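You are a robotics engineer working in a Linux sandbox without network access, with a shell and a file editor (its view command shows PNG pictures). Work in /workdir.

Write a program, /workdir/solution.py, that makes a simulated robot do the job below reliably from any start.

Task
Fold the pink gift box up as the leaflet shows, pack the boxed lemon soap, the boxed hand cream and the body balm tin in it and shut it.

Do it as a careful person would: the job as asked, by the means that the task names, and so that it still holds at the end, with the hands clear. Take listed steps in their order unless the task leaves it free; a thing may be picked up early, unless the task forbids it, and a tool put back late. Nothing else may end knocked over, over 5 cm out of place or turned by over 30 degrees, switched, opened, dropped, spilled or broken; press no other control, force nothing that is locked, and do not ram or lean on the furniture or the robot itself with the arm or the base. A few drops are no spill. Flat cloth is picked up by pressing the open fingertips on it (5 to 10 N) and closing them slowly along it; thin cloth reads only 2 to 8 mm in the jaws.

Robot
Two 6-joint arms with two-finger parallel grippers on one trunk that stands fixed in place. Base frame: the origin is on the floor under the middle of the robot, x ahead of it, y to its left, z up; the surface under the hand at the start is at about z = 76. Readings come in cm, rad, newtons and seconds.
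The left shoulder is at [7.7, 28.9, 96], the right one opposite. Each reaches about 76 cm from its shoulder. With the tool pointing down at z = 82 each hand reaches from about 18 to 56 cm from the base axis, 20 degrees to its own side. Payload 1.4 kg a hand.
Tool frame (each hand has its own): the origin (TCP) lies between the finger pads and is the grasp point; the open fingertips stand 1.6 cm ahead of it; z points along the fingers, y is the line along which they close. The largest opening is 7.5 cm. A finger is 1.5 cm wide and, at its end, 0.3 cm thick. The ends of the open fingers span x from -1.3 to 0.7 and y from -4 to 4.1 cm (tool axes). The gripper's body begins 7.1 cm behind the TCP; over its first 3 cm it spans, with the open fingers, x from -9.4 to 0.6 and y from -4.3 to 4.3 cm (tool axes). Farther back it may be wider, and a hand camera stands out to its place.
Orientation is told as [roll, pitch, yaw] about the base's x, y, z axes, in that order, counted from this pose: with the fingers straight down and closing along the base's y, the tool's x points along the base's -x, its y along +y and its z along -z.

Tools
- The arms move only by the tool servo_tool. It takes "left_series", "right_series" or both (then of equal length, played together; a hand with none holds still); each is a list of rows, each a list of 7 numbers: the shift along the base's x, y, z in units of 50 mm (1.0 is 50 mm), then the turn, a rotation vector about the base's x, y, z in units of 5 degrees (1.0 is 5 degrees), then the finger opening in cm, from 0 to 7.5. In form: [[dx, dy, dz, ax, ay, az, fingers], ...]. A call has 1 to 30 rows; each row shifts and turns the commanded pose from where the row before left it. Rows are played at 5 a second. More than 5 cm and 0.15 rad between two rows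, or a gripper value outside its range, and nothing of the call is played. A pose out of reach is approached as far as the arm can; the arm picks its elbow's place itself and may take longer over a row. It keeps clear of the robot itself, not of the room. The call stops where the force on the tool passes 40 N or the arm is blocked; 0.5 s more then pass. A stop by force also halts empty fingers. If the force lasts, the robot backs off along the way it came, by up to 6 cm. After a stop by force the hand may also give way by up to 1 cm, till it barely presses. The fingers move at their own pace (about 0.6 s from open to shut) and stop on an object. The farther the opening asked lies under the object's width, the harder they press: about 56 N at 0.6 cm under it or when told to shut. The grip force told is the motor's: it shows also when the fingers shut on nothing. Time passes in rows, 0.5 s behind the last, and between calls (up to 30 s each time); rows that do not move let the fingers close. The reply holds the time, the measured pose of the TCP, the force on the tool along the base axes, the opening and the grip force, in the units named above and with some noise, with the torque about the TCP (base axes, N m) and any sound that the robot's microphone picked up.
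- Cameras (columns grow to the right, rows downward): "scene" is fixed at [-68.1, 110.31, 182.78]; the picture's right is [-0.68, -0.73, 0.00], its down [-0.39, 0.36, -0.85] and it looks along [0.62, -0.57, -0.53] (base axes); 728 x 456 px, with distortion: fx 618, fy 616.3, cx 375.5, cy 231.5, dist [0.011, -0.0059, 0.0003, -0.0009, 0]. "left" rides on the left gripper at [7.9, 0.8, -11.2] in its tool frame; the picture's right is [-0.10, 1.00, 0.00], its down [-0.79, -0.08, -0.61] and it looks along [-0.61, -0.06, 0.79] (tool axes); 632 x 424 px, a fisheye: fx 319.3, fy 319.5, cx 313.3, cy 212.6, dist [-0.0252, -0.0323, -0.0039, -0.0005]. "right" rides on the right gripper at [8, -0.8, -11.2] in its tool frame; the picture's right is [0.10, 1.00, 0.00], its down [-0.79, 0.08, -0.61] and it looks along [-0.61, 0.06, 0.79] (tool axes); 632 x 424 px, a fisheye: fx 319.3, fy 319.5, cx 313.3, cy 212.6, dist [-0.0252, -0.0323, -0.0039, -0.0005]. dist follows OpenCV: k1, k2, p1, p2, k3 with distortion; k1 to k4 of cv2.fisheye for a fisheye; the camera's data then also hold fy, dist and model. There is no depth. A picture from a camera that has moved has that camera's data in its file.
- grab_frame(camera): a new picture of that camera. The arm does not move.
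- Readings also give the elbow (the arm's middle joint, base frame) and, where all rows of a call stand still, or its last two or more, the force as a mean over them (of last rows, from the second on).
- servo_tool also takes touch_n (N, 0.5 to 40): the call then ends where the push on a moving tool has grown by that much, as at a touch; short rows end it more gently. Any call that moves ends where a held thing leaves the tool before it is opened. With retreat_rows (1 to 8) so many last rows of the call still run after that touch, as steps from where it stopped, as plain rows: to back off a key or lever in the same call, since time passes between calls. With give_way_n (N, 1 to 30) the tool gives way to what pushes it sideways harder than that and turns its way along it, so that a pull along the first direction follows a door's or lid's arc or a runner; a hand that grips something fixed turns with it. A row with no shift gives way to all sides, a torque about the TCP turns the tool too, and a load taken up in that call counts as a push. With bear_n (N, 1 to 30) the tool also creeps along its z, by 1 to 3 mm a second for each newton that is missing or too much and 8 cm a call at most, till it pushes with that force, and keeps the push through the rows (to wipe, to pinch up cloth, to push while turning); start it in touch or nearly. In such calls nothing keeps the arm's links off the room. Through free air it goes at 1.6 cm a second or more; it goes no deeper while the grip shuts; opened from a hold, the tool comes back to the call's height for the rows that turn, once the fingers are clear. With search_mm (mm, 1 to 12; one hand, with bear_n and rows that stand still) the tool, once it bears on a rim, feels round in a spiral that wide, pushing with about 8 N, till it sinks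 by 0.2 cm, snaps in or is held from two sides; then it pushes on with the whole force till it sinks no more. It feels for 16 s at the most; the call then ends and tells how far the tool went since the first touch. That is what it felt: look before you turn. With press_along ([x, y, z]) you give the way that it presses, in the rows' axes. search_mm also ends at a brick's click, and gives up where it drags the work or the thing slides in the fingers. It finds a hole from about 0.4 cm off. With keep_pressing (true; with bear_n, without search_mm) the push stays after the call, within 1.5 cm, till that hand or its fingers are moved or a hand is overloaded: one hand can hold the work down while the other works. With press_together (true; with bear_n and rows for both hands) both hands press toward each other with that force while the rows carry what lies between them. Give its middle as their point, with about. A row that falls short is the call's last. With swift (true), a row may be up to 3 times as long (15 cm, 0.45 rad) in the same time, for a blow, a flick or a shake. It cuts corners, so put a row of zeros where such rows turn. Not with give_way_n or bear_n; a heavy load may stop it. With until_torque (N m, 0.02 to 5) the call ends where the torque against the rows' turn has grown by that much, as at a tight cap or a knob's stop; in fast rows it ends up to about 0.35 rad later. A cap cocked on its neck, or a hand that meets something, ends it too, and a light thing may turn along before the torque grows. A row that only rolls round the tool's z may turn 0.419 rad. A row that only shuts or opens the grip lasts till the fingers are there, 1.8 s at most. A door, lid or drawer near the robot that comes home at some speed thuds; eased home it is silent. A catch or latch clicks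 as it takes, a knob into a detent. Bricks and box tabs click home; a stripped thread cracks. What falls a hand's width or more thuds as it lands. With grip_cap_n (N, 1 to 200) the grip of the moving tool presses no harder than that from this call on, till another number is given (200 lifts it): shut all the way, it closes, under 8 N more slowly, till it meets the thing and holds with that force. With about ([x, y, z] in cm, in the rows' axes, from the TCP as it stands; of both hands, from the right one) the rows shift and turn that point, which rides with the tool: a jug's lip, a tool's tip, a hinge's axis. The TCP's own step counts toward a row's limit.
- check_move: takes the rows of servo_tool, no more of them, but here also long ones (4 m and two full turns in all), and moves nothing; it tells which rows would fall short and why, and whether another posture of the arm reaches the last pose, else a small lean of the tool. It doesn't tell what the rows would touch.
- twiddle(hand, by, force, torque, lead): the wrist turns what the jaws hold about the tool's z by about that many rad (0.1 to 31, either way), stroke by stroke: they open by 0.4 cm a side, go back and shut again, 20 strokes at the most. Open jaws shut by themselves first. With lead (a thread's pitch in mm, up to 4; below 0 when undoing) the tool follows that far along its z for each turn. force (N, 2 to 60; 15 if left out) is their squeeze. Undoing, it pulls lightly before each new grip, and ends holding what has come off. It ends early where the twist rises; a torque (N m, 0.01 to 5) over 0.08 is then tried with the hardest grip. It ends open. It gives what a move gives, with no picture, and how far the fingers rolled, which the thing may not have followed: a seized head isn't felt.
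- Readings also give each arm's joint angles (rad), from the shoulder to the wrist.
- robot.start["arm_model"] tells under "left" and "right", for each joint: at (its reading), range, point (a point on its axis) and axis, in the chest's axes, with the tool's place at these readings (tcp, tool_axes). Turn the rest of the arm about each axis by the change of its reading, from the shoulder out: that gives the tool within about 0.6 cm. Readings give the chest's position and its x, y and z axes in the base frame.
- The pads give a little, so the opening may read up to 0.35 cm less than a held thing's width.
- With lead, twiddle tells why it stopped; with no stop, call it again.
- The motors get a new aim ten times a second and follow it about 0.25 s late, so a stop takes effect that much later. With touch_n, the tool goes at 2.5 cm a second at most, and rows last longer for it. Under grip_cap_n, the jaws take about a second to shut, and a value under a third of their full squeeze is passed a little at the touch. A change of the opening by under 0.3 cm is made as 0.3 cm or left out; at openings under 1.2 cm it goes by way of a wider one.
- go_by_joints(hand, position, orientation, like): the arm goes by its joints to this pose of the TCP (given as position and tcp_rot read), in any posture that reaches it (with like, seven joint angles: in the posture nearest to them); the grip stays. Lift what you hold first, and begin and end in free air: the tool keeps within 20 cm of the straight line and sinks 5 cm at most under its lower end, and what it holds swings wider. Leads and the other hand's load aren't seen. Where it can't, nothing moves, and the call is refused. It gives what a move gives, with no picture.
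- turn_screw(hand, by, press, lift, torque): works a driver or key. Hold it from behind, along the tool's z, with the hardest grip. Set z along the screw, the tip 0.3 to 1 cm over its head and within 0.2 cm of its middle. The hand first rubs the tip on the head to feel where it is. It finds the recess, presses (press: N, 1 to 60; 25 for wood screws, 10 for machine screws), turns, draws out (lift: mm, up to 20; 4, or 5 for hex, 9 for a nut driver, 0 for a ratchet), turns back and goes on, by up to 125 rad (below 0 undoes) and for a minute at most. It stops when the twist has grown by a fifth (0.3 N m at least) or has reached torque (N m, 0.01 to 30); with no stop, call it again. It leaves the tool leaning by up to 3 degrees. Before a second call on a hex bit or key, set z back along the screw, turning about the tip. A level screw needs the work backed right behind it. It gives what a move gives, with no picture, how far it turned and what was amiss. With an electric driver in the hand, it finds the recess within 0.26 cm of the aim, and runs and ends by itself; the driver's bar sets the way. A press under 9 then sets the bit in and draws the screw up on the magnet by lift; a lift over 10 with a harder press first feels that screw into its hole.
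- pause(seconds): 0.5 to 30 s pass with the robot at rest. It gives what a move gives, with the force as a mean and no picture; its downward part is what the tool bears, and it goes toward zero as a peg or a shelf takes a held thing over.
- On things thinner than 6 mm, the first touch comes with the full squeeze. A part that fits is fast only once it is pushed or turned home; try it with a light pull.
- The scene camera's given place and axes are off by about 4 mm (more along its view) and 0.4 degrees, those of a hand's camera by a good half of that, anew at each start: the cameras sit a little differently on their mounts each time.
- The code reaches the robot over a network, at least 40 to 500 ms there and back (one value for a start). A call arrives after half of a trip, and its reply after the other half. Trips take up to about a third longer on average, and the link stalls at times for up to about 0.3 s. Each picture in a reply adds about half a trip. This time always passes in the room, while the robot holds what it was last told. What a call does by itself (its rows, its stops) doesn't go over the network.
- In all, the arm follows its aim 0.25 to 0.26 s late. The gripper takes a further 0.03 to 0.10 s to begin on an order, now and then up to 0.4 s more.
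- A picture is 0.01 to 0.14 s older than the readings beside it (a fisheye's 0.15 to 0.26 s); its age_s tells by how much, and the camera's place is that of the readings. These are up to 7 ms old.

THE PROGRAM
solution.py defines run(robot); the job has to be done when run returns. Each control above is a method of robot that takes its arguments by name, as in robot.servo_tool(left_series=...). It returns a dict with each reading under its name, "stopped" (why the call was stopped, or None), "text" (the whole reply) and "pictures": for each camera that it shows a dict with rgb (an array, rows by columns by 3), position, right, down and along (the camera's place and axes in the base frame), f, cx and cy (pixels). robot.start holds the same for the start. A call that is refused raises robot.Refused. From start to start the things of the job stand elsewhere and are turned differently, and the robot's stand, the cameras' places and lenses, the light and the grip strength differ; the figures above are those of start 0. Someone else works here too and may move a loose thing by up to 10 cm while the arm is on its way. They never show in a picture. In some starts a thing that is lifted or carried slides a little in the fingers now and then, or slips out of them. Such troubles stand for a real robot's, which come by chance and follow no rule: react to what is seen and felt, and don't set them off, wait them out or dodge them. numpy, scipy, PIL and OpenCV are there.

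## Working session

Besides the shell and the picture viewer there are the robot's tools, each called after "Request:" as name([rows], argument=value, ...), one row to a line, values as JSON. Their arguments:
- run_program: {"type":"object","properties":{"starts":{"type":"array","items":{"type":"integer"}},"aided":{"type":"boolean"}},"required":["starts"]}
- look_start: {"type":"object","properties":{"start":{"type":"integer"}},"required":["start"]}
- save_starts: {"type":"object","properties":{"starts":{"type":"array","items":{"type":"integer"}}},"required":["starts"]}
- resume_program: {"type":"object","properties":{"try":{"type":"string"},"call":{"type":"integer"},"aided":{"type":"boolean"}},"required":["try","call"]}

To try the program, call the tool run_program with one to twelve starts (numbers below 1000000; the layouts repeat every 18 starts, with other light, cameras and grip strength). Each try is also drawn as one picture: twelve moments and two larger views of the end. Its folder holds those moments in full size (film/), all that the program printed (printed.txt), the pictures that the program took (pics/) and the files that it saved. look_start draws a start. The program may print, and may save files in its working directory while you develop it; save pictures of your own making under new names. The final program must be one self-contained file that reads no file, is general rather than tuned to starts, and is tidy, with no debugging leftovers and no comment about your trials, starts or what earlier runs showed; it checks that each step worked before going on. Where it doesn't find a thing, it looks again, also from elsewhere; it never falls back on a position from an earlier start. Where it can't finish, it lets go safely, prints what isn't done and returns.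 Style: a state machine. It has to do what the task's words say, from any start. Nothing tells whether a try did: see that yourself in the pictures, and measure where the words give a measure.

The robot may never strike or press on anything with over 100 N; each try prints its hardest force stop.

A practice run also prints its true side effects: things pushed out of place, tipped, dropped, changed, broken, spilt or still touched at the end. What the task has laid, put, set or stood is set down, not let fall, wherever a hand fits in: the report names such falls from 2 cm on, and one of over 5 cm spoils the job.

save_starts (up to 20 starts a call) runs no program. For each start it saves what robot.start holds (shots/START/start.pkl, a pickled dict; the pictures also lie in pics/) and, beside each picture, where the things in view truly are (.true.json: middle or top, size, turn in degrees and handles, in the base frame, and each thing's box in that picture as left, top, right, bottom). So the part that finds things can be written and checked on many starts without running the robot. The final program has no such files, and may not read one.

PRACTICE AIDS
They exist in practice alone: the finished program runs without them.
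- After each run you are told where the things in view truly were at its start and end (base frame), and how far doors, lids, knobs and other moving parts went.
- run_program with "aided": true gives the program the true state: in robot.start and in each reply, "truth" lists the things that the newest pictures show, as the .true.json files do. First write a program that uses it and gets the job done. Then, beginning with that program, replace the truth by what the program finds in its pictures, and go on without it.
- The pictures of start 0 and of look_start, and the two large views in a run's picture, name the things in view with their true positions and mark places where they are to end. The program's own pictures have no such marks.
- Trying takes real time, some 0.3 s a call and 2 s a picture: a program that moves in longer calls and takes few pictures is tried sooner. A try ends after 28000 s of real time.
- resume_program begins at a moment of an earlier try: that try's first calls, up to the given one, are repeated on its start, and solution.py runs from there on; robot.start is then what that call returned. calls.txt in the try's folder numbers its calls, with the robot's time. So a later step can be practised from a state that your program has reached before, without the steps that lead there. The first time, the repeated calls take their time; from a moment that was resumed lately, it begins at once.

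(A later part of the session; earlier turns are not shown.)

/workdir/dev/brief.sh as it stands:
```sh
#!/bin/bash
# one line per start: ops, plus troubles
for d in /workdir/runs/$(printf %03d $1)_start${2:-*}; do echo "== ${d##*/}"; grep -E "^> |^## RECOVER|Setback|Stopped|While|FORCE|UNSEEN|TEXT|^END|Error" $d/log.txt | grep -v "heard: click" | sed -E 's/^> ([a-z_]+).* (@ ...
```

Request:
run_program(starts=[73,76,79,81,82,84], aided=true)

```text
start 73: the program ran to its end; ended at 1418 s after 691 calls; force stops 1, the hardest at 40 N; side effects: none; picture: runs/095_start73/film.png
truly, at the start (base frame, cm): pink gift box middle [25.4, -6.9, 76.1], turned 172.0 degrees; boxed lemon soap middle [49.9, 7.8, 78.3], turned -89.0 degrees; pink gift box inside top [25.3, -7.1, 76.3], turned 172.0 degrees; boxed hand cream middle [49.7, -6.2, 78.3], turned -89.0 degrees; body balm tin middle [49.4, -18.7, 78.2], turned -91.0 degrees; pink gift box front wall middle [27.0, 4.2, 76.1], turned to -0.0 degrees (shut 90.0, open 0.0); pink gift box wall top middle [27.4, 7.1, 76.1], turned to -0.0 degrees (shut 90.0, open 0.0); pink gift box left back ear middle [35.3, -19.6, 76.1], turned to 0.0 degrees (shut 90.0, open 0.0); pink gift box inner wall middle [27.8, 9.9, 76.1], turned to -0.0 degrees (shut 90.0, open 0.0); pink gift box left lid wing middle [32.7, -30.5, 76.1], turned to 0.0 degrees (shut 90.0, open 0.0); pink gift box back wall middle [23.7, -18.0, 76.1], turned to -0.0 degrees (shut 90.0, open 0.0); pink gift box left front ear middle [38.6, 2.6, 76.1], turned to -0.0 degrees (shut 90.0, open 0.0); pink gift box right front ear middle [15.4, 5.9, 76.1], turned to -0.0 degrees (shut 90.0, open 0.0); pink gift box left side middle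 [37.0, -8.6, 76.1], turned to 0.0 degrees (shut 90.0, open 0.0); pink gift box lid middle [22.2, -28.6, 76.1], turned to -0.0 degrees (shut 90.0, open 0.0); pink gift box right side middle [13.8, -5.2, 76.1], turned to 0.0 degrees (shut 90.0, open 0.0)
truly, at the end (base frame, cm): pink gift box wall top middle [33.1, 2.2, 81.3], turned to 83.5 degrees (shut 90.0, open 0.0); pink gift box right front ear middle [26.9, 1.9, 78.7], turned to 89.6 degrees (shut 90.0, open 0.0); pink gift box front wall middle [33.1, 2.6, 78.7], turned to 89.5 degrees (shut 90.0, open 0.0); pink gift box inner wall middle [33.1, 1.8, 78.8], turned to 95.6 degrees (shut 90.0, open 0.0); pink gift box back wall middle [34.0, -14.8, 78.7], turned to 89.9 degrees (shut 90.0, open 0.0); gift box leaflet middle [41.8, 44.5, 89.3], turned -91.0 degrees; pink gift box right side middle [24.4, -6.6, 78.7], turned to 90.1 degrees (shut 90.0, open 0.0); pink gift box right lid wing middle [24.8, -6.8, 78.9], turned to 88.9 degrees (shut 90.0, open 0.0); pink gift box lid middle [33.6, -6.6, 80.9], turned to 92.4 degrees (shut 90.0, open 0.0); pink gift box left side middle [42.7, -5.6, 78.7], turned to 89.5 degrees (shut 90.0, open 0.0); eye pencil middle [61.9, -11.8, 83.5], turned -89.0 degrees; gift board middle [50.4, -4.7, 76.5], turned -90.0 degrees; rubber mallet middle [58.0, -53.5, 78.9], turned 2.0 degrees; lip crayon middle [64.4, -11.7, 82.7], turned -91.0 degrees
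truly, parts that move: pink gift box front wall turns from 90 (shut) to 0 (open) degrees: -0 at the start, -0.5 to 90.7 on the way, 89.5 at the end; pink gift box wall top turns from 90 (shut) to 0 (open) degrees: -0 at the start, -0.1 to 86.5 on the way, 83.5 at the end; pink gift box left back ear turns from 90 (shut) to 0 (open) degrees: 0 at the start, -31.6 to 148.1 on the way, 89.6 at the end; pink gift box inner wall turns from 90 (shut) to 0 (open) degrees: -0 at the start, -0 to 127 on the way, 95.6 at the end; pink gift box left lid wing turns from 90 (shut) to 0 (open) degrees: 0 at the start, 0 to 157.5 on the way, 93.1 at the end; pink gift box back wall turns from 90 (shut) to 0 (open) degrees: -0 at the start, -1.9 to 90.5 on the way, 89.9 at the end; pink gift box left front ear turns from 90 (shut) to 0 (open) degrees: -0 at the start, -31.6 to 146.1 on the way, 89.6 at the end; pink gift box right front ear turns from 90 (shut) to 0 (open) degrees: -0 at the start, -23.5 to 150.5 on the way, 89.6 at the end

start 76: the program ran to its end; ended at 1058 s after 512 calls; force stops 0; side effects: none; picture: runs/095_start76/film.png
truly, at the start (base frame, cm): pink gift box middle [29.9, -6.0, 76.1], turned -161.0 degrees; boxed lemon soap middle [55.3, -19.2, 78.3], turned 87.0 degrees; pink gift box inside top [30.0, -6.2, 76.3], turned -161.0 degrees; boxed hand cream middle [56.5, -5.3, 78.3], turned 87.0 degrees; body balm tin middle [57.6, 7.2, 78.2], turned 85.0 degrees; pink gift box inner wall middle [24.5, 10.1, 76.1], turned to -0.0 degrees (shut 90.0, open 0.0); pink gift box wall top middle [25.4, 7.4, 76.1], turned to -0.0 degrees (shut 90.0, open 0.0); pink gift box front wall middle [26.3, 4.6, 76.1], turned to -0.0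 degrees (shut 90.0, open 0.0); pink gift box back wall middle [33.6, -16.6, 76.1], turned to -0.0 degrees (shut 90.0, open 0.0); pink gift box left front ear middle [37.4, 8.4, 76.1], turned to -0.0 degrees (shut 90.0, open 0.0); pink gift box right back ear middle [22.5, -20.3, 76.1], turned to 0.0 degrees (shut 90.0, open 0.0); pink gift box right front ear middle [15.2, 0.9, 76.1], turned to -0.0 degrees (shut 90.0, open 0.0); pink gift box right side middle [18.8, -9.8, 76.1], turned to 0.0 degrees (shut 90.0, open 0.0); pink gift box lid middle [37.0, -26.8, 76.1], turned to 0.0 degrees (shut 90.0, open 0.0); pink gift box right lid wing middle [27.0, -30.5, 76.1], turned to 0.0 degrees (shut 90.0, open 0.0); pink gift box left side middle [41.0, -2.2, 76.1], turned to 0.0 degrees (shut 90.0, open 0.0)
truly, at the end (base frame, cm): pink gift box middle [33.0, 0.1, 76.1], turned -180.0 degrees; pink gift box wall top middle [32.9, 8.5, 81.3], turned to 82.5 degrees (shut 90.0, open 0.0); pink gift box right front ear middle [26.7, 8.4, 78.7], turned to 89.6 degrees (shut 90.0, open 0.0); pink gift box front wall middle [32.9, 8.8, 78.7], turned to 89.5 degrees (shut 90.0, open 0.0); pink gift box inner wall middle [32.9, 8.1, 78.8], turned to 96.6 degrees (shut 90.0, open 0.0); pink gift box right side middle [23.8, 0.1, 78.7], turned to 90.0 degrees (shut 90.0, open 0.0); pink gift box right lid wing middle [24.2, -0.4, 78.9], turned to 89.2 degrees (shut 90.0, open 0.0); pink gift box lid middle [33.0, -0.6, 80.9], turned to 94.7 degrees (shut 90.0, open 0.0); pink gift box left side middle [42.1, 0.2, 78.7], turned to 89.7 degrees (shut 90.0, open 0.0); pink gift box right back ear middle [26.7, -8.3, 78.7], turned to 89.5 degrees (shut 90.0, open 0.0); pink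 gift box back wall middle [33.0, -8.6, 78.7], turned to 87.7 degrees (shut 90.0, open 0.0); gift box leaflet middle [44.2, 50.7, 89.3], turned -104.0 degrees; gift board middle [56.4, -6.8, 76.5], turned 85.0 degrees
truly, parts that move: pink gift box inner wall turns from 90 (shut) to 0 (open) degrees: -0 at the start, -0 to 128.3 on the way, 96.6 at the end; pink gift box wall top turns from 90 (shut) to 0 (open) degrees: -0 at the start, -0 to 85 on the way, 82.5 at the end; pink gift box front wall turns from 90 (shut) to 0 (open) degrees: -0 at the start, -0.1 to 90.6 on the way, 89.5 at the end; pink gift box back wall turns from 90 (shut) to 0 (open) degrees: -0 at the start, -1.9 to 90.5 on the way, 87.7 at the end; pink gift box left front ear turns from 90 (shut) to 0 (open) degrees: -0 at the start, -28.8 to 148.1 on the way, 89.6 at the end; pink gift box right back ear turns from 90 (shut) to 0 (open) degrees: 0 at the start, -23.9 to 150 on the way, 89.5 at the end; pink gift box right front ear turns from 90 (shut) to 0 (open) degrees: -0 at the start, -23.9 to 152 on the way, 89.6 at the end; pink gift box right side turns from 90 (shut) to 0 (open) degrees: 0 at the start, 0 to 144.9 on the way, 90 at the end

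start 79: the program ran to its end; ended at 1159 s after 524 calls; force stops 0; side effects: none; picture: runs/095_start79/film.png
truly, at the start (base frame, cm): pink gift box middle [31.6, 9.5, 76.1], turned -171.0 degrees; boxed lemon soap middle [56.9, 20.9, 78.3], turned -89.0 degrees; pink gift box inside top [31.7, 9.3, 76.3], turned -171.0 degrees; boxed hand cream middle [56.7, 6.9, 78.3], turned -89.0 degrees; body balm tin middle [56.5, -5.6, 78.2], turned -91.0 degrees; pink gift box right back ear middle [21.9, -3.4, 76.1], turned to 0.0 degrees (shut 90.0, open 0.0); pink gift box back wall middle [33.5, -1.6, 76.1], turned to -0.0 degrees (shut 90.0, open 0.0); pink gift box right lid wing middle [24.7, -14.2, 76.1], turned to 0.0 degrees (shut 90.0, open 0.0); pink gift box lid middle [35.2, -12.1, 76.1], turned to 0.0 degrees (shut 90.0, open 0.0); pink gift box right side middle [20.1, 7.6, 76.1], turned to 0.0 degrees (shut 90.0, open 0.0); pink gift box wall top middle [29.3, 23.4, 76.1], turned to -0.0 degrees (shut 90.0, open 0.0); pink gift box inner wall middle [28.9, 26.2, 76.1], turned to -0.0 degrees (shut 90.0, open 0.0); pink gift box front wall middle [29.8, 20.6, 76.1], turned to -0.0 degrees (shut 90.0, open 0.0); pink gift box left back ear middle [45.0, 0.4, 76.1], turned to 0.0 degrees (shut 90.0, open 0.0); pink gift box left lid wing middle [45.8, -10.7, 76.1], turned to 0.0 degrees (shut 90.0, open 0.0); pink gift box left front ear middle [41.3, 22.5, 76.1], turned to -0.0 degrees (shut 90.0, open 0.0)
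truly, at the end (base frame, cm): pink gift box middle [33.0, -2.2, 76.1], turned 179.0 degrees; pink gift box wall top middle [33.2, 6.1, 81.3], turned to 82.8 degrees (shut 90.0, open 0.0); pink gift box right front ear middle [27.0, 6.3, 78.7], turned to 89.6 degrees (shut 90.0, open 0.0); pink gift box front wall middle [33.2, 6.5, 78.7], turned to 89.5 degrees (shut 90.0, open 0.0); pink gift box inner wall middle [33.2, 5.8, 78.8], turned to 96.4 degrees (shut 90.0, open 0.0); pink gift box right side middle [23.9, -2.0, 78.7], turned to 89.6 degrees (shut 90.0, open 0.0); pink gift box right lid wing middle [24.3, -2.3, 79.0], turned to 90.0 degrees (shut 90.0, open 0.0); pink gift box lid middle [33.0, -2.8, 81.0], turned to 92.4 degrees (shut 90.0, open 0.0); pink gift box back wall middle [32.8, -10.9, 78.7], turned to 89.3 degrees (shut 90.0, open 0.0); pink gift box right back ear middle [26.5, -10.4, 78.7], turned to 89.6 degrees (shut 90.0, open 0.0); pink gift box left side middle [42.2, -2.4, 78.7], turned to 89.4 degrees (shut 90.0, open 0.0); gift board middle [56.7, 8.4, 76.5], turned -91.0 degrees; rubber mallet middle [63.0, -38.5, 78.9], turned 2.0 degrees
truly, parts that move: pink gift box right back ear turns from 90 (shut) to 0 (open) degrees: 0 at the start, -19.8 to 150.3 on the way, 89.6 at the end; pink gift box back wall turns from 90 (shut) to 0 (open) degrees: -0 at the start, -2 to 90.5 on the way, 89.3 at the end; pink gift box right lid wing turns from 90 (shut) to 0 (open) degrees: 0 at the start, 0 to 154.5 on the way, 90 at the end; pink gift box lid turns from 90 (shut) to 0 (open) degrees: 0 at the start, -0.8 to 92.4 on the way, 92.4 at the end; pink gift box right side turns from 90 (shut) to 0 (open) degrees: 0 at the start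, 0 to 143.4 on the way, 89.6 at the end; pink gift box wall top turns from 90 (shut) to 0 (open) degrees: -0 at the start, -0.1 to 85.6 on the way, 82.8 at the end; pink gift box inner wall turns from 90 (shut) to 0 (open) degrees: -0 at the start, -0 to 127.6 on the way, 96.4 at the end; pink gift box front wall turns from 90 (shut) to 0 (open) degrees: -0 at the start, -0.1 to 90.7 on the way, 89.5 at the end

start 81: the program ran to its end; ended at 1322 s after 677 calls; force stops 0; side effects: none; picture: runs/095_start81/film.png
truly, at the start (base frame, cm): pink gift box middle [26.3, 5.5, 76.1], turned -175.0 degrees; boxed lemon soap middle [49.7, -7.5, 78.3], turned 83.0 degrees; pink gift box inside top [26.3, 5.3, 76.3], turned -175.0 degrees; boxed hand cream middle [52.0, 6.3, 78.3], turned 83.0 degrees; body balm tin middle [54.0, 18.7, 78.2], turned 81.0 degrees; pink gift box back wall middle [27.2, -5.7, 76.1], turned to -0.0 degrees (shut 90.0, open 0.0); pink gift box lid middle [28.1, -16.4, 76.1], turned to 0.0 degrees (shut 90.0, open 0.0); pink gift box left lid wing middle [38.8, -15.8, 76.1], turned to 0.0 degrees (shut 90.0, open 0.0); pink gift box left back ear middle [38.9, -4.7, 76.1], turned to 0.0 degrees (shut 90.0, open 0.0); pink gift box lid flap middle [29.0, -26.6, 76.1], turned to 0.0 degrees (shut 90.0, open 0.0); pink gift box right lid wing middle [17.5, -17.6, 76.1], turned to 0.0 degrees (shut 90.0, open 0.0); pink gift box front wall middle [25.3, 16.7, 76.1], turned to -0.0 degrees (shut 90.0, open 0.0); pink gift box wall top middle [25.1, 19.5, 76.1], turned to -0.0 degrees (shut 90.0, open 0.0); pink gift box right back ear middle [15.6, -6.6, 76.1], turned to 0.0 degrees (shut 90.0, open 0.0); pink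 gift box inner wall middle [24.9, 22.4, 76.1], turned to -0.0 degrees (shut 90.0, open 0.0); pink gift box left side middle [38.0, 6.5, 76.1], turned to 0.0 degrees (shut 90.0, open 0.0)
truly, at the end (base frame, cm): pink gift box middle [32.9, -1.7, 76.1], turned 179.0 degrees; pink gift box wall top middle [33.0, 6.6, 81.3], turned to 87.4 degrees (shut 90.0, open 0.0); pink gift box right front ear middle [26.8, 6.7, 78.7], turned to 89.6 degrees (shut 90.0, open 0.0); pink gift box front wall middle [33.0, 6.9, 78.7], turned to 89.4 degrees (shut 90.0, open 0.0); pink gift box inner wall middle [33.0, 6.2, 78.8], turned to 91.8 degrees (shut 90.0, open 0.0); pink gift box lid flap middle [33.0, 5.8, 78.6], turned to 85.8 degrees (shut 90.0, open 0.0); pink gift box right side middle [23.7, -1.6, 78.7], turned to 89.6 degrees (shut 90.0, open 0.0); pink gift box right lid wing middle [24.1, -2.0, 79.0], turned to 88.0 degrees (shut 90.0, open 0.0); pink gift box lid middle [32.8, -2.4, 81.0], turned to 94.0 degrees (shut 90.0, open 0.0); gift box leaflet middle [38.8, 48.6, 89.3], turned -81.0 degrees; pink gift box back wall middle [32.7, -10.5, 78.7], turned to 87.9 degrees (shut 90.0, open 0.0); pink gift box left side middle [42.0, -1.9, 78.7], turned to 89.6 degrees (shut 90.0, open 0.0); gift board middle [52.0, 4.9, 76.5], turned 82.0 degrees; rubber mallet middle [58.0, -48.5, 78.9], turned 2.0 degrees
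truly, parts that move: pink gift box back wall turns from 90 (shut) to 0 (open) degrees: -0 at the start, -1.9 to 90.5 on the way, 87.9 at the end; pink gift box lid turns from 90 (shut) to 0 (open) degrees: 0 at the start, -1.7 to 94 on the way, 94 at the end; pink gift box left lid wing turns from 90 (shut) to 0 (open) degrees: 0 at the start, 0 to 154.1 on the way, 89.4 at the end; pink gift box left back ear turns from 90 (shut) to 0 (open) degrees: 0 at the start, -19.5 to 150.2 on the way, 89.5 at the end; pink gift box lid flap turns from 90 (shut) to 0 (open) degrees: 0 at the start, -19.7 to 115.9 on the way, 85.8 at the end; pink gift box right lid wing turns from 90 (shut) to 0 (open) degrees: 0 at the start, 0 to 148.5 on the way, 88 at the end; pink gift box front wall turns from 90 (shut) to 0 (open) degrees: -0 at the start, -0.3 to 91.2 on the way, 89.4 at the end; pink gift box wall top turns from 90 (shut) to 0 (open) degrees: -0 at the start, -0 to 90.2 on the way, 87.4 at the end

start 82: the program ran to its end; ended at 973 s after 520 calls; force stops 0; side effects: none; picture: runs/095_start82/film.png
truly, at the start (base frame, cm): pink gift box middle [37.6, 6.0, 76.1], turned 151.0 degrees; boxed lemon soap middle [62.5, 15.8, 78.3], turned -86.0 degrees; pink gift box inside top [37.5, 5.9, 76.3], turned 151.0 degrees; boxed hand cream middle [62.9, 1.8, 78.3], turned -86.0 degrees; body balm tin middle [63.2, -10.7, 78.2], turned -88.0 degrees; pink gift box lid middle [26.9, -13.1, 76.1], turned to -0.0 degrees (shut 90.0, open 0.0); pink gift box back wall middle [32.1, -3.8, 76.1], turned to -0.0 degrees (shut 90.0, open 0.0); pink gift box right lid wing middle [17.4, -8.2, 76.1], turned to 0.0 degrees (shut 90.0, open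 0.0); pink gift box right back ear middle [21.9, 2.0, 76.1], turned to 0.0 degrees (shut 90.0, open 0.0); pink gift box right side middle [27.3, 11.7, 76.1], turned to 0.0 degrees (shut 90.0, open 0.0); pink gift box right front ear middle [32.8, 21.5, 76.1], turned to -0.0 degrees (shut 90.0, open 0.0); pink gift box left lid wing middle [36.0, -18.6, 76.1], turned to 0.0 degrees (shut 90.0, open 0.0); pink gift box lid flap middle [21.9, -22.1, 76.1], turned to 0.0 degrees (shut 90.0, open 0.0); pink gift box left back ear middle [42.3, -9.4, 76.1], turned to 0.0 degrees (shut 90.0, open 0.0); pink gift box front wall middle [43.0, 15.8, 76.1], turned to -0.0 degrees (shut 90.0, open 0.0); pink gift box wall top middle [44.4, 18.3, 76.1], turned to -0.0 degrees (shut 90.0, open 0.0)
truly, at the end (base frame, cm): pink gift box middle [32.0, -2.6, 76.1], turned -179.0 degrees; pink gift box wall top middle [31.9, 5.8, 81.3], turned to 84.3 degrees (shut 90.0, open 0.0); pink gift box right front ear middle [25.7, 5.7, 78.7], turned to 89.6 degrees (shut 90.0, open 0.0); pink gift box front wall middle [31.9, 6.1, 78.7], turned to 89.5 degrees (shut 90.0, open 0.0); pink gift box inner wall middle [31.9, 5.4, 78.8], turned to 94.9 degrees (shut 90.0, open 0.0); pink gift box right side middle [22.8, -2.7, 78.7], turned to 90.1 degrees (shut 90.0, open 0.0); pink gift box right lid wing middle [23.2, -3.0, 79.0], turned to 88.6 degrees (shut 90.0, open 0.0); pink gift box lid middle [32.0, -3.2, 81.0], turned to 93.2 degrees (shut 90.0, open 0.0); pink gift box back wall middle [32.1, -11.3, 78.7], turned to 88.5 degrees (shut 90.0, open 0.0); pink gift box right back ear middle [25.8, -11.0, 78.7], turned to 89.5 degrees (shut 90.0, open 0.0); pink gift box left side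 middle [41.2, -2.5, 78.7], turned to 89.5 degrees (shut 90.0, open 0.0); gift box leaflet middle [43.0, 52.1, 89.3], turned -83.0 degrees
truly, parts that move: pink gift box lid turns from 90 (shut) to 0 (open) degrees: -0 at the start, -1.1 to 93.2 on the way, 93.2 at the end; pink gift box back wall turns from 90 (shut) to 0 (open) degrees: -0 at the start, -2 to 90.5 on the way, 88.5 at the end; pink gift box right lid wing turns from 90 (shut) to 0 (open) degrees: 0 at the start, -0.6 to 153.4 on the way, 88.6 at the end; pink gift box right back ear turns from 90 (shut) to 0 (open) degrees: 0 at the start, -16.1 to 149.4 on the way, 89.5 at the end; pink gift box right side turns from 90 (shut) to 0 (open) degrees: 0 at the start, 0 to 142.1 on the way, 90.1 at the end; pink gift box right front ear turns from 90 (shut) to 0 (open) degrees: -0 at the start, -16.2 to 150.4 on the way, 89.6 at the end; pink gift box left lid wing turns from 90 (shut) to 0 (open) degrees: 0 at the start, -0.9 to 154.5 on the way, 89.3 at the end; pink gift box lid flap turns from 90 (shut) to 0 (open) degrees: 0 at the start, -14.1 to 110.3 on the way, 86.7 at the end

start 84: the program ran to its end; ended at 979 s after 516 calls; force stops 0; side effects: none; picture: runs/095_start84/film.png
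truly, at the start (base frame, cm): pink gift box middle [33.8, -4.4, 76.1], turned 158.0 degrees; boxed lemon soap middle [54.6, -5.2, 78.3], turned -90.0 degrees; pink gift box inside top [33.7, -4.5, 76.3], turned 158.0 degrees; boxed hand cream middle [54.1, -19.2, 78.3], turned -90.0 degrees; body balm tin middle [53.6, -31.7, 78.2], turned -92.0 degrees; pink gift box right side middle [23.0, 0.1, 76.1], turned to 0.0 degrees (shut 90.0, open 0.0); pink gift box right front ear middle [27.3, 10.5, 76.1], turned to -0.0 degrees (shut 90.0, open 0.0); pink gift box front wall middle [38.1, 6.0, 76.1], turned to -0.0 degrees (shut 90.0, open 0.0); pink gift box left lid wing middle [35.2, -29.0, 76.1], turned to 0.0 degrees (shut 90.0, open 0.0); pink gift box wall top middle [39.2, 8.7, 76.1], turned to -0.0 degrees (shut 90.0, open 0.0); pink gift box lid middle [25.5, -24.6, 76.1], turned to 0.0 degrees (shut 90.0, open 0.0); pink gift box left back ear middle [40.4, -19.2, 76.1], turned to 0.0 degrees (shut 90.0, open 0.0); pink gift box inner wall middle [40.3, 11.3, 76.1], turned to -0.0 degrees (shut 90.0, open 0.0); pink gift box back wall middle [29.5, -14.7, 76.1], turned to -0.0 degrees (shut 90.0, open 0.0); pink gift box right back ear middle [18.7, -10.2, 76.1], turned to 0.0 degrees (shut 90.0, open 0.0); pink gift box lid flap middle [21.6, -34.1, 76.1], turned to 0.0 degrees (shut 90.0, open 0.0)
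truly, at the end (base frame, cm): pink gift box middle [32.0, -7.9, 76.1], turned 178.0 degrees; pink gift box inside top [32.0, -8.1, 76.3], turned 178.0 degrees; pink gift box wall top middle [32.3, 0.4, 81.3], turned to 83.1 degrees (shut 90.0, open 0.0); pink gift box right front ear middle [26.1, 0.7, 78.7], turned to 89.6 degrees (shut 90.0, open 0.0); pink gift box back wall middle [31.7, -16.7, 78.7], turned to 87.7 degrees (shut 90.0, open 0.0); pink gift box front wall middle [32.3, 0.8, 78.7], turned to 89.5 degrees (shut 90.0, open 0.0); pink gift box inner wall middle [32.3, 0.1, 78.8], turned to 96.0 degrees (shut 90.0, open 0.0); pink gift box lid flap middle [32.3, -0.4, 78.6], turned to 85.6 degrees (shut 90.0, open 0.0); pink gift box right back ear middle [25.4, -16.0, 78.7], turned to 89.5 degrees (shut 90.0, open 0.0); gift box leaflet middle [39.2, 43.9, 89.3], turned -100.0 degrees; pink gift box lid middle [32.0, -8.6, 81.0], turned to 94.1 degrees (shut 90.0, open 0.0); pink gift box right side middle [22.8, -7.6, 78.7], turned to 89.6 degrees (shut 90.0, open 0.0); pink gift box right lid wing middle [23.3, -8.0, 79.0], turned to 89.1 degrees (shut 90.0, open 0.0); pink gift box left lid wing middle [40.7, -8.7, 79.0], turned to 90.1 degrees (shut 90.0, open 0.0); pink gift box left side middle [41.2, -8.3, 78.7], turned to 89.6 degrees (shut 90.0, open 0.0); gift board middle [54.2, -17.7, 76.5], turned -93.0 degrees
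truly, parts that move: pink gift box right side turns from 90 (shut) to 0 (open) degrees: 0 at the start, 0 to 141.4 on the way, 89.6 at the end; pink gift box right front ear turns from 90 (shut) to 0 (open) degrees: -0 at the start, -14.1 to 150.4 on the way, 89.6 at the end; pink gift box front wall turns from 90 (shut) to 0 (open) degrees: -0 at the start, -0.1 to 90.9 on the way, 89.5 at the end; pink gift box left lid wing turns from 90 (shut) to 0 (open) degrees: 0 at the start, -0.8 to 155.8 on the way, 90.1 at the end; pink gift box wall top turns from 90 (shut) to 0 (open) degrees: -0 at the start, -0.4 to 85.8 on the way, 83.1 at the end; pink gift box lid turns from 90 (shut) to 0 (open) degrees: 0 at the start, -0.9 to 94.1 on the way, 94.1 at the end; pink gift box left back ear turns from 90 (shut) to 0 (open) degrees: 0 at the start, -19.6 to 150.2 on the way, 89.5 at the end; pink gift box inner wall turns from 90 (shut) to 0 (open) degrees: -0 at the start, -0 to 126.1 on the way, 96 at the end
```

```bash
cd /workdir/dev; ./brief.sh 95
```

```text
== 095_start73
drag@16 lo_farS@24 
     TEXT 37 stopped (right hand): the force on the tool passed its limit at 40 N (the r [7.45, 0.0] [2. 1.]
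lo_farS@39 liftS@54 creaseS@73 carry@84 lo_nearS@98 carry@117 liftS@131 
     TEXT 139 left hand out of reach, approached as far as the arm can: row 4 (row 4: the arm would meet the robot's body; short by 0.4 cm and 0.0 rad)
   Setback: an arm fell short of its place.
   ## RECOVER @139 t311 bw1 Fs97 Ffe-14? Fbe-14 Ns17 Nw1? [35.2 -2.6 -5. ] [7.5, 0.0]
carry@154 lo_nearS@167 carry@186 liftS@200 carry@221 creaseS@236 
     ? Ns 4/19 sd2.5 61/61 UNSEEN
     ? Ns 4/19 sd2.5 61/61 UNSEEN
creaseS@253 
     ? Ns 6/18 sd2.2 65/64 UNSEEN
     ? Ns 6/18 sd2.2 65/64 UNSEEN
creaseS@266 
     ? Ns 4/18 sd2.1 66/66 UNSEEN
     ? Ns 4/18 sd2.1 66/66 UNSEEN
creaseS@279 carry@290 ear@305 ear@322 ear@335 ear@354 loF@368 carry@392 prefoldF@406 rollF@428 clickF@451 level@464 carry@482 raise_lid@494 hold@494 hold@508 wing@513 wing@527 wing@541 
     ? Fw 10/25 sd1.7 91/94 UNSEEN
     ? Fw 10/25 sd1.7 91/94 UNSEEN
hold@556 flap@562 pack@581 pack@600 pack@621 carry@639 shut_lid@652 lid_stays_shut@685 
   END DONE calls 691 sim 1418 real 1455 fw90 wt84 iw96 bw90 l92 f88 Fs90 Ffe90 Fbe90 Fw93 Ns90 Nfe90? Nbe90? Nw89
== 095_start76
drag@16 lo_farS@24 lo_farS@39 liftS@54 creaseS@76 carry@87 lo_nearS@101 liftS@121 creaseS@142 carry@153 ear@167 ear@184 
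     ? Ffe 4/15 sd0.9 95/86 UNSEEN
     ? Ffe 4/15 sd0.9 95/86 UNSEEN
ear@201 ear@220 loF@234 prefoldF@258 rollF@280 clickF@302 level@315 carry@333 raise_lid@346 hold@346 hold@360 wing@364 wing@378 hold@392 flap@398 pack@416 pack@437 pack@458 shut_lid@474 lid_stays_shut@506 
   END DONE calls 512 sim 1058 real 987 fw90 wt82 iw97 bw88? l95 f85 Fs90 Ffe90 Fbe90? Fw90 Ns90 Nfe90 Nbe90? Nw89
== 095_start79
drag@16 drag@25 lo_farS@34 lo_farS@51 liftS@68 creaseS@89 carry@100 lo_nearS@115 liftS@135 creaseS@157 creaseS@168 carry@179 ear@194 ear@211 
     ? Ffe 2/16 sd1.2 88/87 UNSEEN
     ? Ffe 2/16 sd1.2 88/87 UNSEEN
ear@228 ear@246 loF@259 prefoldF@283 rollF@303 clickF@325 level@336 raise_lid@354 hold@354 
     ? bw 7/24 sd2.7 40/-2 UNSEEN
     ? bw 7/24 sd2.7 40/-2 UNSEEN
hold@370 wing@375 wing@389 hold@403 flap@408 pack@427 pack@449 pack@468 shut_lid@485 lid_stays_shut@518 
   END DONE calls 524 sim 1159 real 990 fw90 wt83 iw96 bw89 l92 f88 Fs89? Ffe90 Fbe90 Fw90 Ns90 Nfe90? Nbe90 Nw90
== 095_start81
drag@16 drag@24 lo_farS@32 lo_farS@48 liftS@61 creaseS@83 carry@94 lo_nearS@108 carry@127 carry@139 liftS@152 
     TEXT 161 left hand out of reach, approached as far as the arm can: row 2 (row 2: the arm would meet the robot's body; short by 0.4 cm and 0.017 rad)
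   Setback: an arm fell short of its place.
   ## RECOVER @161 t323 Fs84 Ffe-7? Fbe-7 Ns18 Nw1? [35.1 -6.8 -6. ] [7.5, 0.0]
lo_nearS@176 carry@195 carry@208 liftS@220 carry@241 creaseS@257 carry@272 ear@287 
     ? Nfe 3/9 sd1.1 88/87 UNSEEN
     ? Nfe 3/9 sd1.1 88/87 UNSEEN
ear@306 ear@320 ear@338 loF@352 carry@376 prefoldF@390 rollF@412 clickF@435 level@446 carry@464 raise_lid@477 hold@477 hold@492 wing@497 wing@512 hold@527 flap@533 pack@552 pack@571 pack@589 shut_lid@606 lid_stays_shut@637 shut_lid@641 lid_stays_shut@671 
   END DONE calls 677 sim 1321 real 1225 fw89 wt87 iw92 bw88 l94 f86 Fs90? Ffe90? Fbe90 Fw89 Ns90 Nfe90? Nbe90? Nw88
== 095_start82
drag@16 drag@24 lo_farS@32 liftS@47 creaseS@69 carry@80 lo_nearS@94 liftS@113 creaseS@134 carry@145 ear@159 
     ? Nfe 4/9 sd1.1 88/87 UNSEEN
     ? Nfe 4/9 sd1.1 88/87 UNSEEN
ear@179 ear@193 ear@211 loF@225 prefoldF@249 rollF@270 clickF@292 level@305 carry@323 raise_lid@336 hold@336 
     ? bw 8/22 sd2.7 39/-2 UNSEEN
     ? bw 8/22 sd2.7 39/-2 UNSEEN
hold@352 wing@356 wing@370 hold@384 flap@389 pack@407 pack@426 pack@445 pack@465 shut_lid@481 lid_stays_shut@514 
   END DONE calls 520 sim 973 real 899 fw90 wt84 iw95 bw88 l93 f87 Fs90? Ffe90 Fbe90 Fw89? Ns90 Nfe90 Nbe90 Nw89
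== 095_start84
lo_farS@16 lo_farS@31 liftS@46 creaseS@65 carry@76 lo_nearS@90 liftS@110 creaseS@132 carry@143 ear@157 ear@174 ear@187 ear@205 carry@219 loF@233 prefoldF@255 rollF@276 clickF@298 level@309 carry@327 raise_lid@340 hold@340 hold@355 wing@360 wing@374 hold@388 flap@394 pack@413 pack@432 pack@452 carry@467 shut_lid@480 lid_stays_shut@510 
   END DONE calls 516 sim 979 real 977 fw90 wt83 iw96 bw88 l94 f86 Fs90? Ffe90 Fbe90 Fw90? Ns90? Nfe90 Nbe90 Nw89?
```

```bash
cd /workdir; sed -n '/carry_box.*@221/,/carry_box.*@290/p' runs/095_start73/log.txt | cut -c1-150; echo; sed -n '/shut_lid @606/,$p' runs/095_start81/log.txt | cut -c1-150; sed -n 1,175p src/e_fold.py
```

```text
> carry_box right 1 [ 37.5 -10.    0. ] @221 t481
  look@225 r 79/125 s13 e[-0.1  0.2 -0.4] Fbe-14/-10
  look@236 r 77/136 s2 e[-0.7  0.  -0.7] Fbe-13/-2
  = bw1 Fs88 Ffe-12 Fbe-2 Ns48? Nbe1? Nw1? [37.2 -9.9  0. ]
> crease_side @236 t517
  look@238 r 77/125 s5 e[-0.6  0.  -0.5] Fbe-13/-2 Ns52/48
  look@242 l 31/68 s1 BAD e[-0.5  0.  -0.5] Fbe-13/-2 Ns52/48
  ? Ns 4/19 sd2.5 61/61 UNSEEN
  look@251 l 45/60 s1 e[-0.7  0.  -0.5] Fs87/92 Ffe-15/-11 Fbe-13/-3 Ns85/61
  ? Ns 4/19 sd2.5 61/61 UNSEEN
  ? Ns 21/28 sd1.1 63/61
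  look@253 l 111/141 s15 e[-0.6  0.1  0.2] Fs87/92 Ffe-15/-11 Fbe-13/-3
  ? Ns 21/28 sd1.1 63/61
  = bw2 Fs92 Ffe-11 Fbe-3 Ns61 Nw1? [37.3 -9.9  0. ]
> crease_side @253 t552
  look@255 l 25/67 s0 BAD e[-0.6  0.1  0.2] Fs87/92 Ffe-15/-11 Fbe-13/-3
  ? Ns 6/18 sd2.2 65/64 UNSEEN
  look@264 l 45/58 s1 e[-0.7  0.1  1.2] Fs87/92 Ffe-15/-11 Fbe-13/-4 Ns85/64
  ? Ns 6/18 sd2.2 65/64 UNSEEN
  ? Ns 23/28 sd1.0 66/64
  look@266 l 118/141 s10 e[-0.5  0.2  1.2] Fs87/92 Ffe-15/-11 Fbe-13/-4
  ? Ns 23/28 sd1.0 66/64
  = bw2 Fs92 Ffe-11 Fbe-4 Ns64 Nbe-1 Nw1? [37.4 -9.9 -1. ]
> crease_side @266 t592
  look@268 l 24/62 s1 BAD e[-0.5  0.2  1.2] Fs87/92 Ffe-15/-11 Fbe-13/-4
  ? Ns 4/18 sd2.1 66/66 UNSEEN
  look@277 l 43/58 s2 e[-0.5  0.2  1.2] Fs87/91 Ffe-15/-11 Fbe-13/-4 Ns85/66
  ? Ns 4/18 sd2.1 66/66 UNSEEN
  ? Ns 22/29 sd1.0 67/66
  look@279 l 117/143 s2 e[-0.4  0.3  0.8] Fs87/91 Ffe-15/-11 Fbe-13/-4
  ? Ns 22/29 sd1.0 67/66
  = bw2 Fs91 Ffe-11 Fbe-4 Ns66 Nbe-1 Nw1? [37.4 -9.9 -1. ]
> crease_side @279 t635
  look@281 l 34/67 s1 BAD e[-0.4  0.3  0.8] Fs87/91 Ffe-15/-11 Fbe-13/-4
  ? Ns 26/37 sd1.1 85/85
  look@290 l 66/83 s10 e[-0.4  0.2  0.2] Fs87/91 Fbe-13/-4 Nfe1/-9 Nbe-0/-9
  ? Ns 26/37 sd1.1 85/85
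  = bw2 Fs91 Ffe-12 Fbe-4 Ns85 Nfe-9 Nbe-9 Nw1? [37.5 -9.9 -1. ]
## EARS @290 t658 bw2 Fs91 Ffe-12 Fbe-4 Ns85 Nfe-9 Nbe-9 Nw1? [37.5 -9.9 -1. ] []
> carry_box left -1 [ 33.5 -10.4   0. ] @290 t658

> shut_lid @606 t1201
  look@609 l 178/237 s7 e[-0.2 -0.3 -0.1] wt76/88 iw94/91 f48/55
  look@613 r 61/72 s4 e[-0.2 -0.3 -0.2] wt76/88 iw94/91 f48/55
  = fw89 wt87 iw92 bw88 l93 f87 Fs89 Ffe90? Fbe90 Fw89 Ns90? Nfe90? Nbe90 Nw88 [32.9 -1.8 -1. ]
> lid_stays_shut @637 t1258
  ? l 37/44 sd7.9 74/93
  look@641 l 204/246 s3 e[ 0.3 -0.1 -0.5] wt76/87 bw92/88 l74/93 f70/87
  ? l 37/44 sd7.9 74/93
  = fw89 wt87 iw92 bw88 l93 f87 Fs89 Ffe90? Fbe90? Fw89 Ns90 Nfe90? Nbe90 Nw88 [32.9 -1.8 -1. ]
> shut_lid @641 t1262
  look@643 l 111/143 s9 e[ 0.3 -0.2 -0.4] wt76/87 bw91/88 f68/87
  look@647 r 123/161 s6 e[ 0.1 -0.2 -0.4] wt76/87 bw92/88 f68/87
  = fw89 wt87 iw92 bw88 l94 f86 Fs90 Ffe90? Fbe90 Fw89 Ns90? Nfe90? Nbe90 Nw88 [32.9 -1.7 -1. ]
> lid_stays_shut @671 t1311
  ? l 33/34 sd4.1 90/94
  look@675 l 148/183 s0 e[ 0.2 -0.3 -0.4] wt76/87 bw91/88 l90/94 f90/86
  ? l 33/34 sd4.1 90/94
  = fw89 wt87 iw92 bw88 l94 f86 Fs90 Ffe90? Fbe90 Fw89 Ns90 Nfe90? Nbe90? Nw88 [32.9 -1.7 -1. ]
END DONE calls 677 sim 1321 real 1225 fw89 wt87 iw92 bw88 l94 f86 Fs90? Ffe90? Fbe90 Fw89 Ns90 Nfe90? Nbe90? Nw88


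# ---------------------------------------------------------------- holding and moving the box

def finger_toward(R, toward, opening):
    """The inner face of that finger of a hand which lies toward some direction."""
    return np.sign(R[:, 1] @ toward) * opening / 2 * V


def pinch(arm, what):
    arm.grip(SHUT)
    if not arm.holds_card():
        raise Setback(f'the fingers missed the {what}')


def hold_down(arm, u, v, force, R=None):
    """Pin the box to the table with the shut fingertips."""
    if arm.hold != (u, v):
        R = hand(-90 * SIDE[arm.name], 0, -35 * SIDE[arm.name]) if R is None else R
        if arm.bot.other(arm).hold != 'side':
            arm.bot.other(arm).park()
        arm.rise(9.5 if arm.hold else 0)
        arm.hover(vec(u, v, 10), R, opening=SHUT)
        arm.move(Goal(vec(u, v, 2.5), R), speed=2.5)
        arm.move(Goal(vec(u, v, .5), R), Goal(vec(u, v, .3), R, -force * UP), speed=.6)
        arm.hold = u, v


def drag_blank(bot, name, u, travel):
    """Slide the flat blank under two pressed fingertips, which slip on it for part of their way."""
    arm, R, travel = bot.arm(name), hand(0, 5), travel @ bot.box.axes
    start = vec(u, -5 - .3 * travel[1], .27)
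    bot.other(arm).park()
    arm.hover(start + 6 * UP, R, opening=7.)
    arm.follow(Goal(start + UP, R), speed=2, repeats=1)
    arm.move(Goal(start, R, -10 * UP), speed=.5)
    force = 4.5 * unit(travel) - 10 * UP
    arm.move(Goal(start, R, force), Goal(start + travel, R, force), speed=1)
    arm.move(Goal(arm.where(), R), Goal(start + travel + 6 * UP, R), speed=2)
    bot.belief.state[:2] += .6 * (bot.box.axes @ travel)[:2]
    bot.belief.loosen(.5 + .2 * norm(travel), 5)
    arm.glance()


def take_side(arm, su, grasp):
    arm.bot.other(arm).park()
    arm.rise(9.5 if arm.hold else 0)
    arm.hover(grasp.at + 6 * UP, grasp.R, opening=4.5)
    arm.follow(grasp, speed=2, tolerance=.3, repeats=2)
    pinch(arm, side_name(su))
    arm.hold, arm.grasp = 'side', grasp


def shift_box(arm, grasp, pose, tilt=0.):
    """Take the box, held by a side, to a pose."""
    belief, goal = arm.bot.belief, Goal(tilted(tilt, grasp.at), rx(-rad(tilt)) @ grasp.R)
    arm.move(goal)
    belief.state[POSE] = pose
    belief.expect('base', tilt, 2 if tilt else .2)
    arm.move(goal)
    arm.follow(goal, speed=1.5, repeats=1)
    belief.loosen(.7, 3)


def release_side(arm):
    at, R = arm.pose()
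    arm.move(Goal(at, R))
    arm.grip(4.)
    arm.rise(9.5)
    arm.bot.belief.loosen(.5, 2)
    arm.glance()


def side_arm(bot, su):
    return bot.right if su == FAR else bot.left


def carry_box(bot, name, su, pose):
    arm = bot.arm(name)
    grasp = Goal(vec(SIDE_CREASE * su, 2 * SIDE[name], 3.4), hand(-90 * SIDE[name]))
    take_side(arm, su, grasp)
    shift_box(arm, grasp, pose)
    release_side(arm)


# ---------------------------------------------------------------- the sides and their ears

def loosen_far_side(bot):
    """Give the flat side a first bend: one finger presses behind its crease, the other lifts its edge."""
    arm, name, spot = bot.right, side_name(FAR), vec(SIDE_CREASE + SIDE_HEIGHT - 7.07, -3.5, 0)

    def heel(opening):
        return finger_toward(hand(90), -U, opening + .54)

    bot.left.park()
    arm.hover(spot + 6 * UP, hand(90, -2), heel(OPEN), OPEN)
    arm.follow(Goal(spot + 1.2 * UP, hand(90, -2)), pad=heel(OPEN), speed=2)
    arm.move(Goal(spot + .27 * UP, hand(90, -2), -6 * UP, .15 * V), pad=heel(OPEN), speed=.4)
    spot = arm.where(heel(OPEN))
    arm.move(Goal(spot, hand(90, -2), -22 * UP, .35 * V), pad=heel(OPEN))
    arm.grip(SHUT, 14, rows=6)
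    for angle in (8, 14, 18):
        if arm.width > 5.5:
            pad = heel(arm.width)
            arm.move(Goal(vec(*arm.where(pad)[:2], spot[2]), hand(90, angle), -22 * UP, -.3 * V), pad=pad, spin=.03)
            bot.wait(angle / 6)
    arm.move(Goal(spot + .3 * UP, arm.pose()[1]), Goal(spot + 6 * UP, hand(90, 12)), pad=heel(OPEN), opening=OPEN, speed=2, cap=FULL_GRIP)
    bot.belief.loosen(.4, 1.5)
    bot.belief.expect(name, max(8, bot.box[name] + 3), 5)
    arm.glance()


def loosen_near_side(bot, most=45):
    """Pin the near side to the table and swing the base up from it by the far side, like the cover of a book."""
    left, right = bot.arms
    crease, grasp = vec(-SIDE_CREASE, 0, HALF_CARD), Goal(vec(SIDE_CREASE, -5, 3.4), hand(90, 0, 25))

    def swung(angle, force=0.):
        R = ry(-rad(angle))
        return Goal(crease + R @ (grasp.at - crease), R @ grasp.R, force * R[:, 2])

    take_side(right, FAR, grasp)
    hold_down(left, -10.6, 4, 15)
    right.move(*(swung(angle, 2) for angle in np.linspace(0, most, 5)[1:]))
    bot.wait(4)
    right.move(swung(.7 * most), swung(.4 * most))
    left.rise(9.5)
    right.move(swung(.2 * most), grasp)
    bot.belief.expect(side_name(NEAR), .4 * most, 7)
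    for name in ('back wall', 'lid', wing_name(NEAR)):
        bot.belief.expect(name, None, 3)
    release_side(right)
    left.inspect(side_name(NEAR), {side_name(NEAR): 3})


def hold_for_side(bot, su):
    if su == FAR:
        off_plate = np.clip(bot.box.state[2] - rad(8), 0, rad(14))
        hold_down(bot.left, -3, 5, 18, rz(-off_plate) @ hand(-90, 0, -35))
    else:
        hold_down(bot.right, 3, -5, 18)


def room_to_lean(bot):
    """From 0 to 1, as the box stands farther from the robot's own plate."""
    return ramp(bot.box.place[0], 35.5, 39)


def lift_side(bot, su):
    """Catch the raised edge of a side with one finger and swing it past upright."""
    arm, out = side_arm(bot, su), su * U
    s = SIDE[arm.name]
    R = hand(-90 * s, -10 if su == FAR else 3 + 7 * room_to_lean(bot), -30 * s)
    pad, crease = finger_toward(R, out, OPEN) + .3 * U, vec(SIDE_CREASE * su, 4 * s, 0)

    def beside(distance, height, force=ZERO):
        return Goal(crease + distance * out + height * UP, R, force)

    hold_for_side(bot, su)
    arm.hover(beside(6, 7).at, R, pad, OPEN)
    arm.follow(beside(6, .8), pad=pad, speed=2, repeats=1)
    arm.move(beside(6, .1, -2 * UP), beside(SIDE_HEIGHT, .1, -5 * out - UP), pad=pad, speed=.5)
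    lead = 0.
    for distance, height, lift in ((4.9, 1, 2.6), (4.5, 1.8, 2.4), (3.8, 2.6, 2), (2.9, 3.2, 1.3)):
        arm.move(beside(distance, height + lead, lift * UP - 4.5 * out), pad=pad, speed=.5)
        lead += .6 * (height - arm.where(pad)[2])
    arm.follow(beside(1, 3.5), beside(0, 3.5), beside(-.8, 3.5), pad=pad)
    arm.move(beside(2, 3.5), beside(5, 5), beside(5, 9), pad=pad)
    bot.belief.expect(side_name(su), 48, 8)
    bot.belief.loosen(.3, 1, 0)
    arm.inspect(side_name(su), {side_name(su): 10}, {side_name(su): 25})


def crease_side(bot, su, extra=0.):
    """Press a side far inward for a while, so that it springs back to upright."""
```

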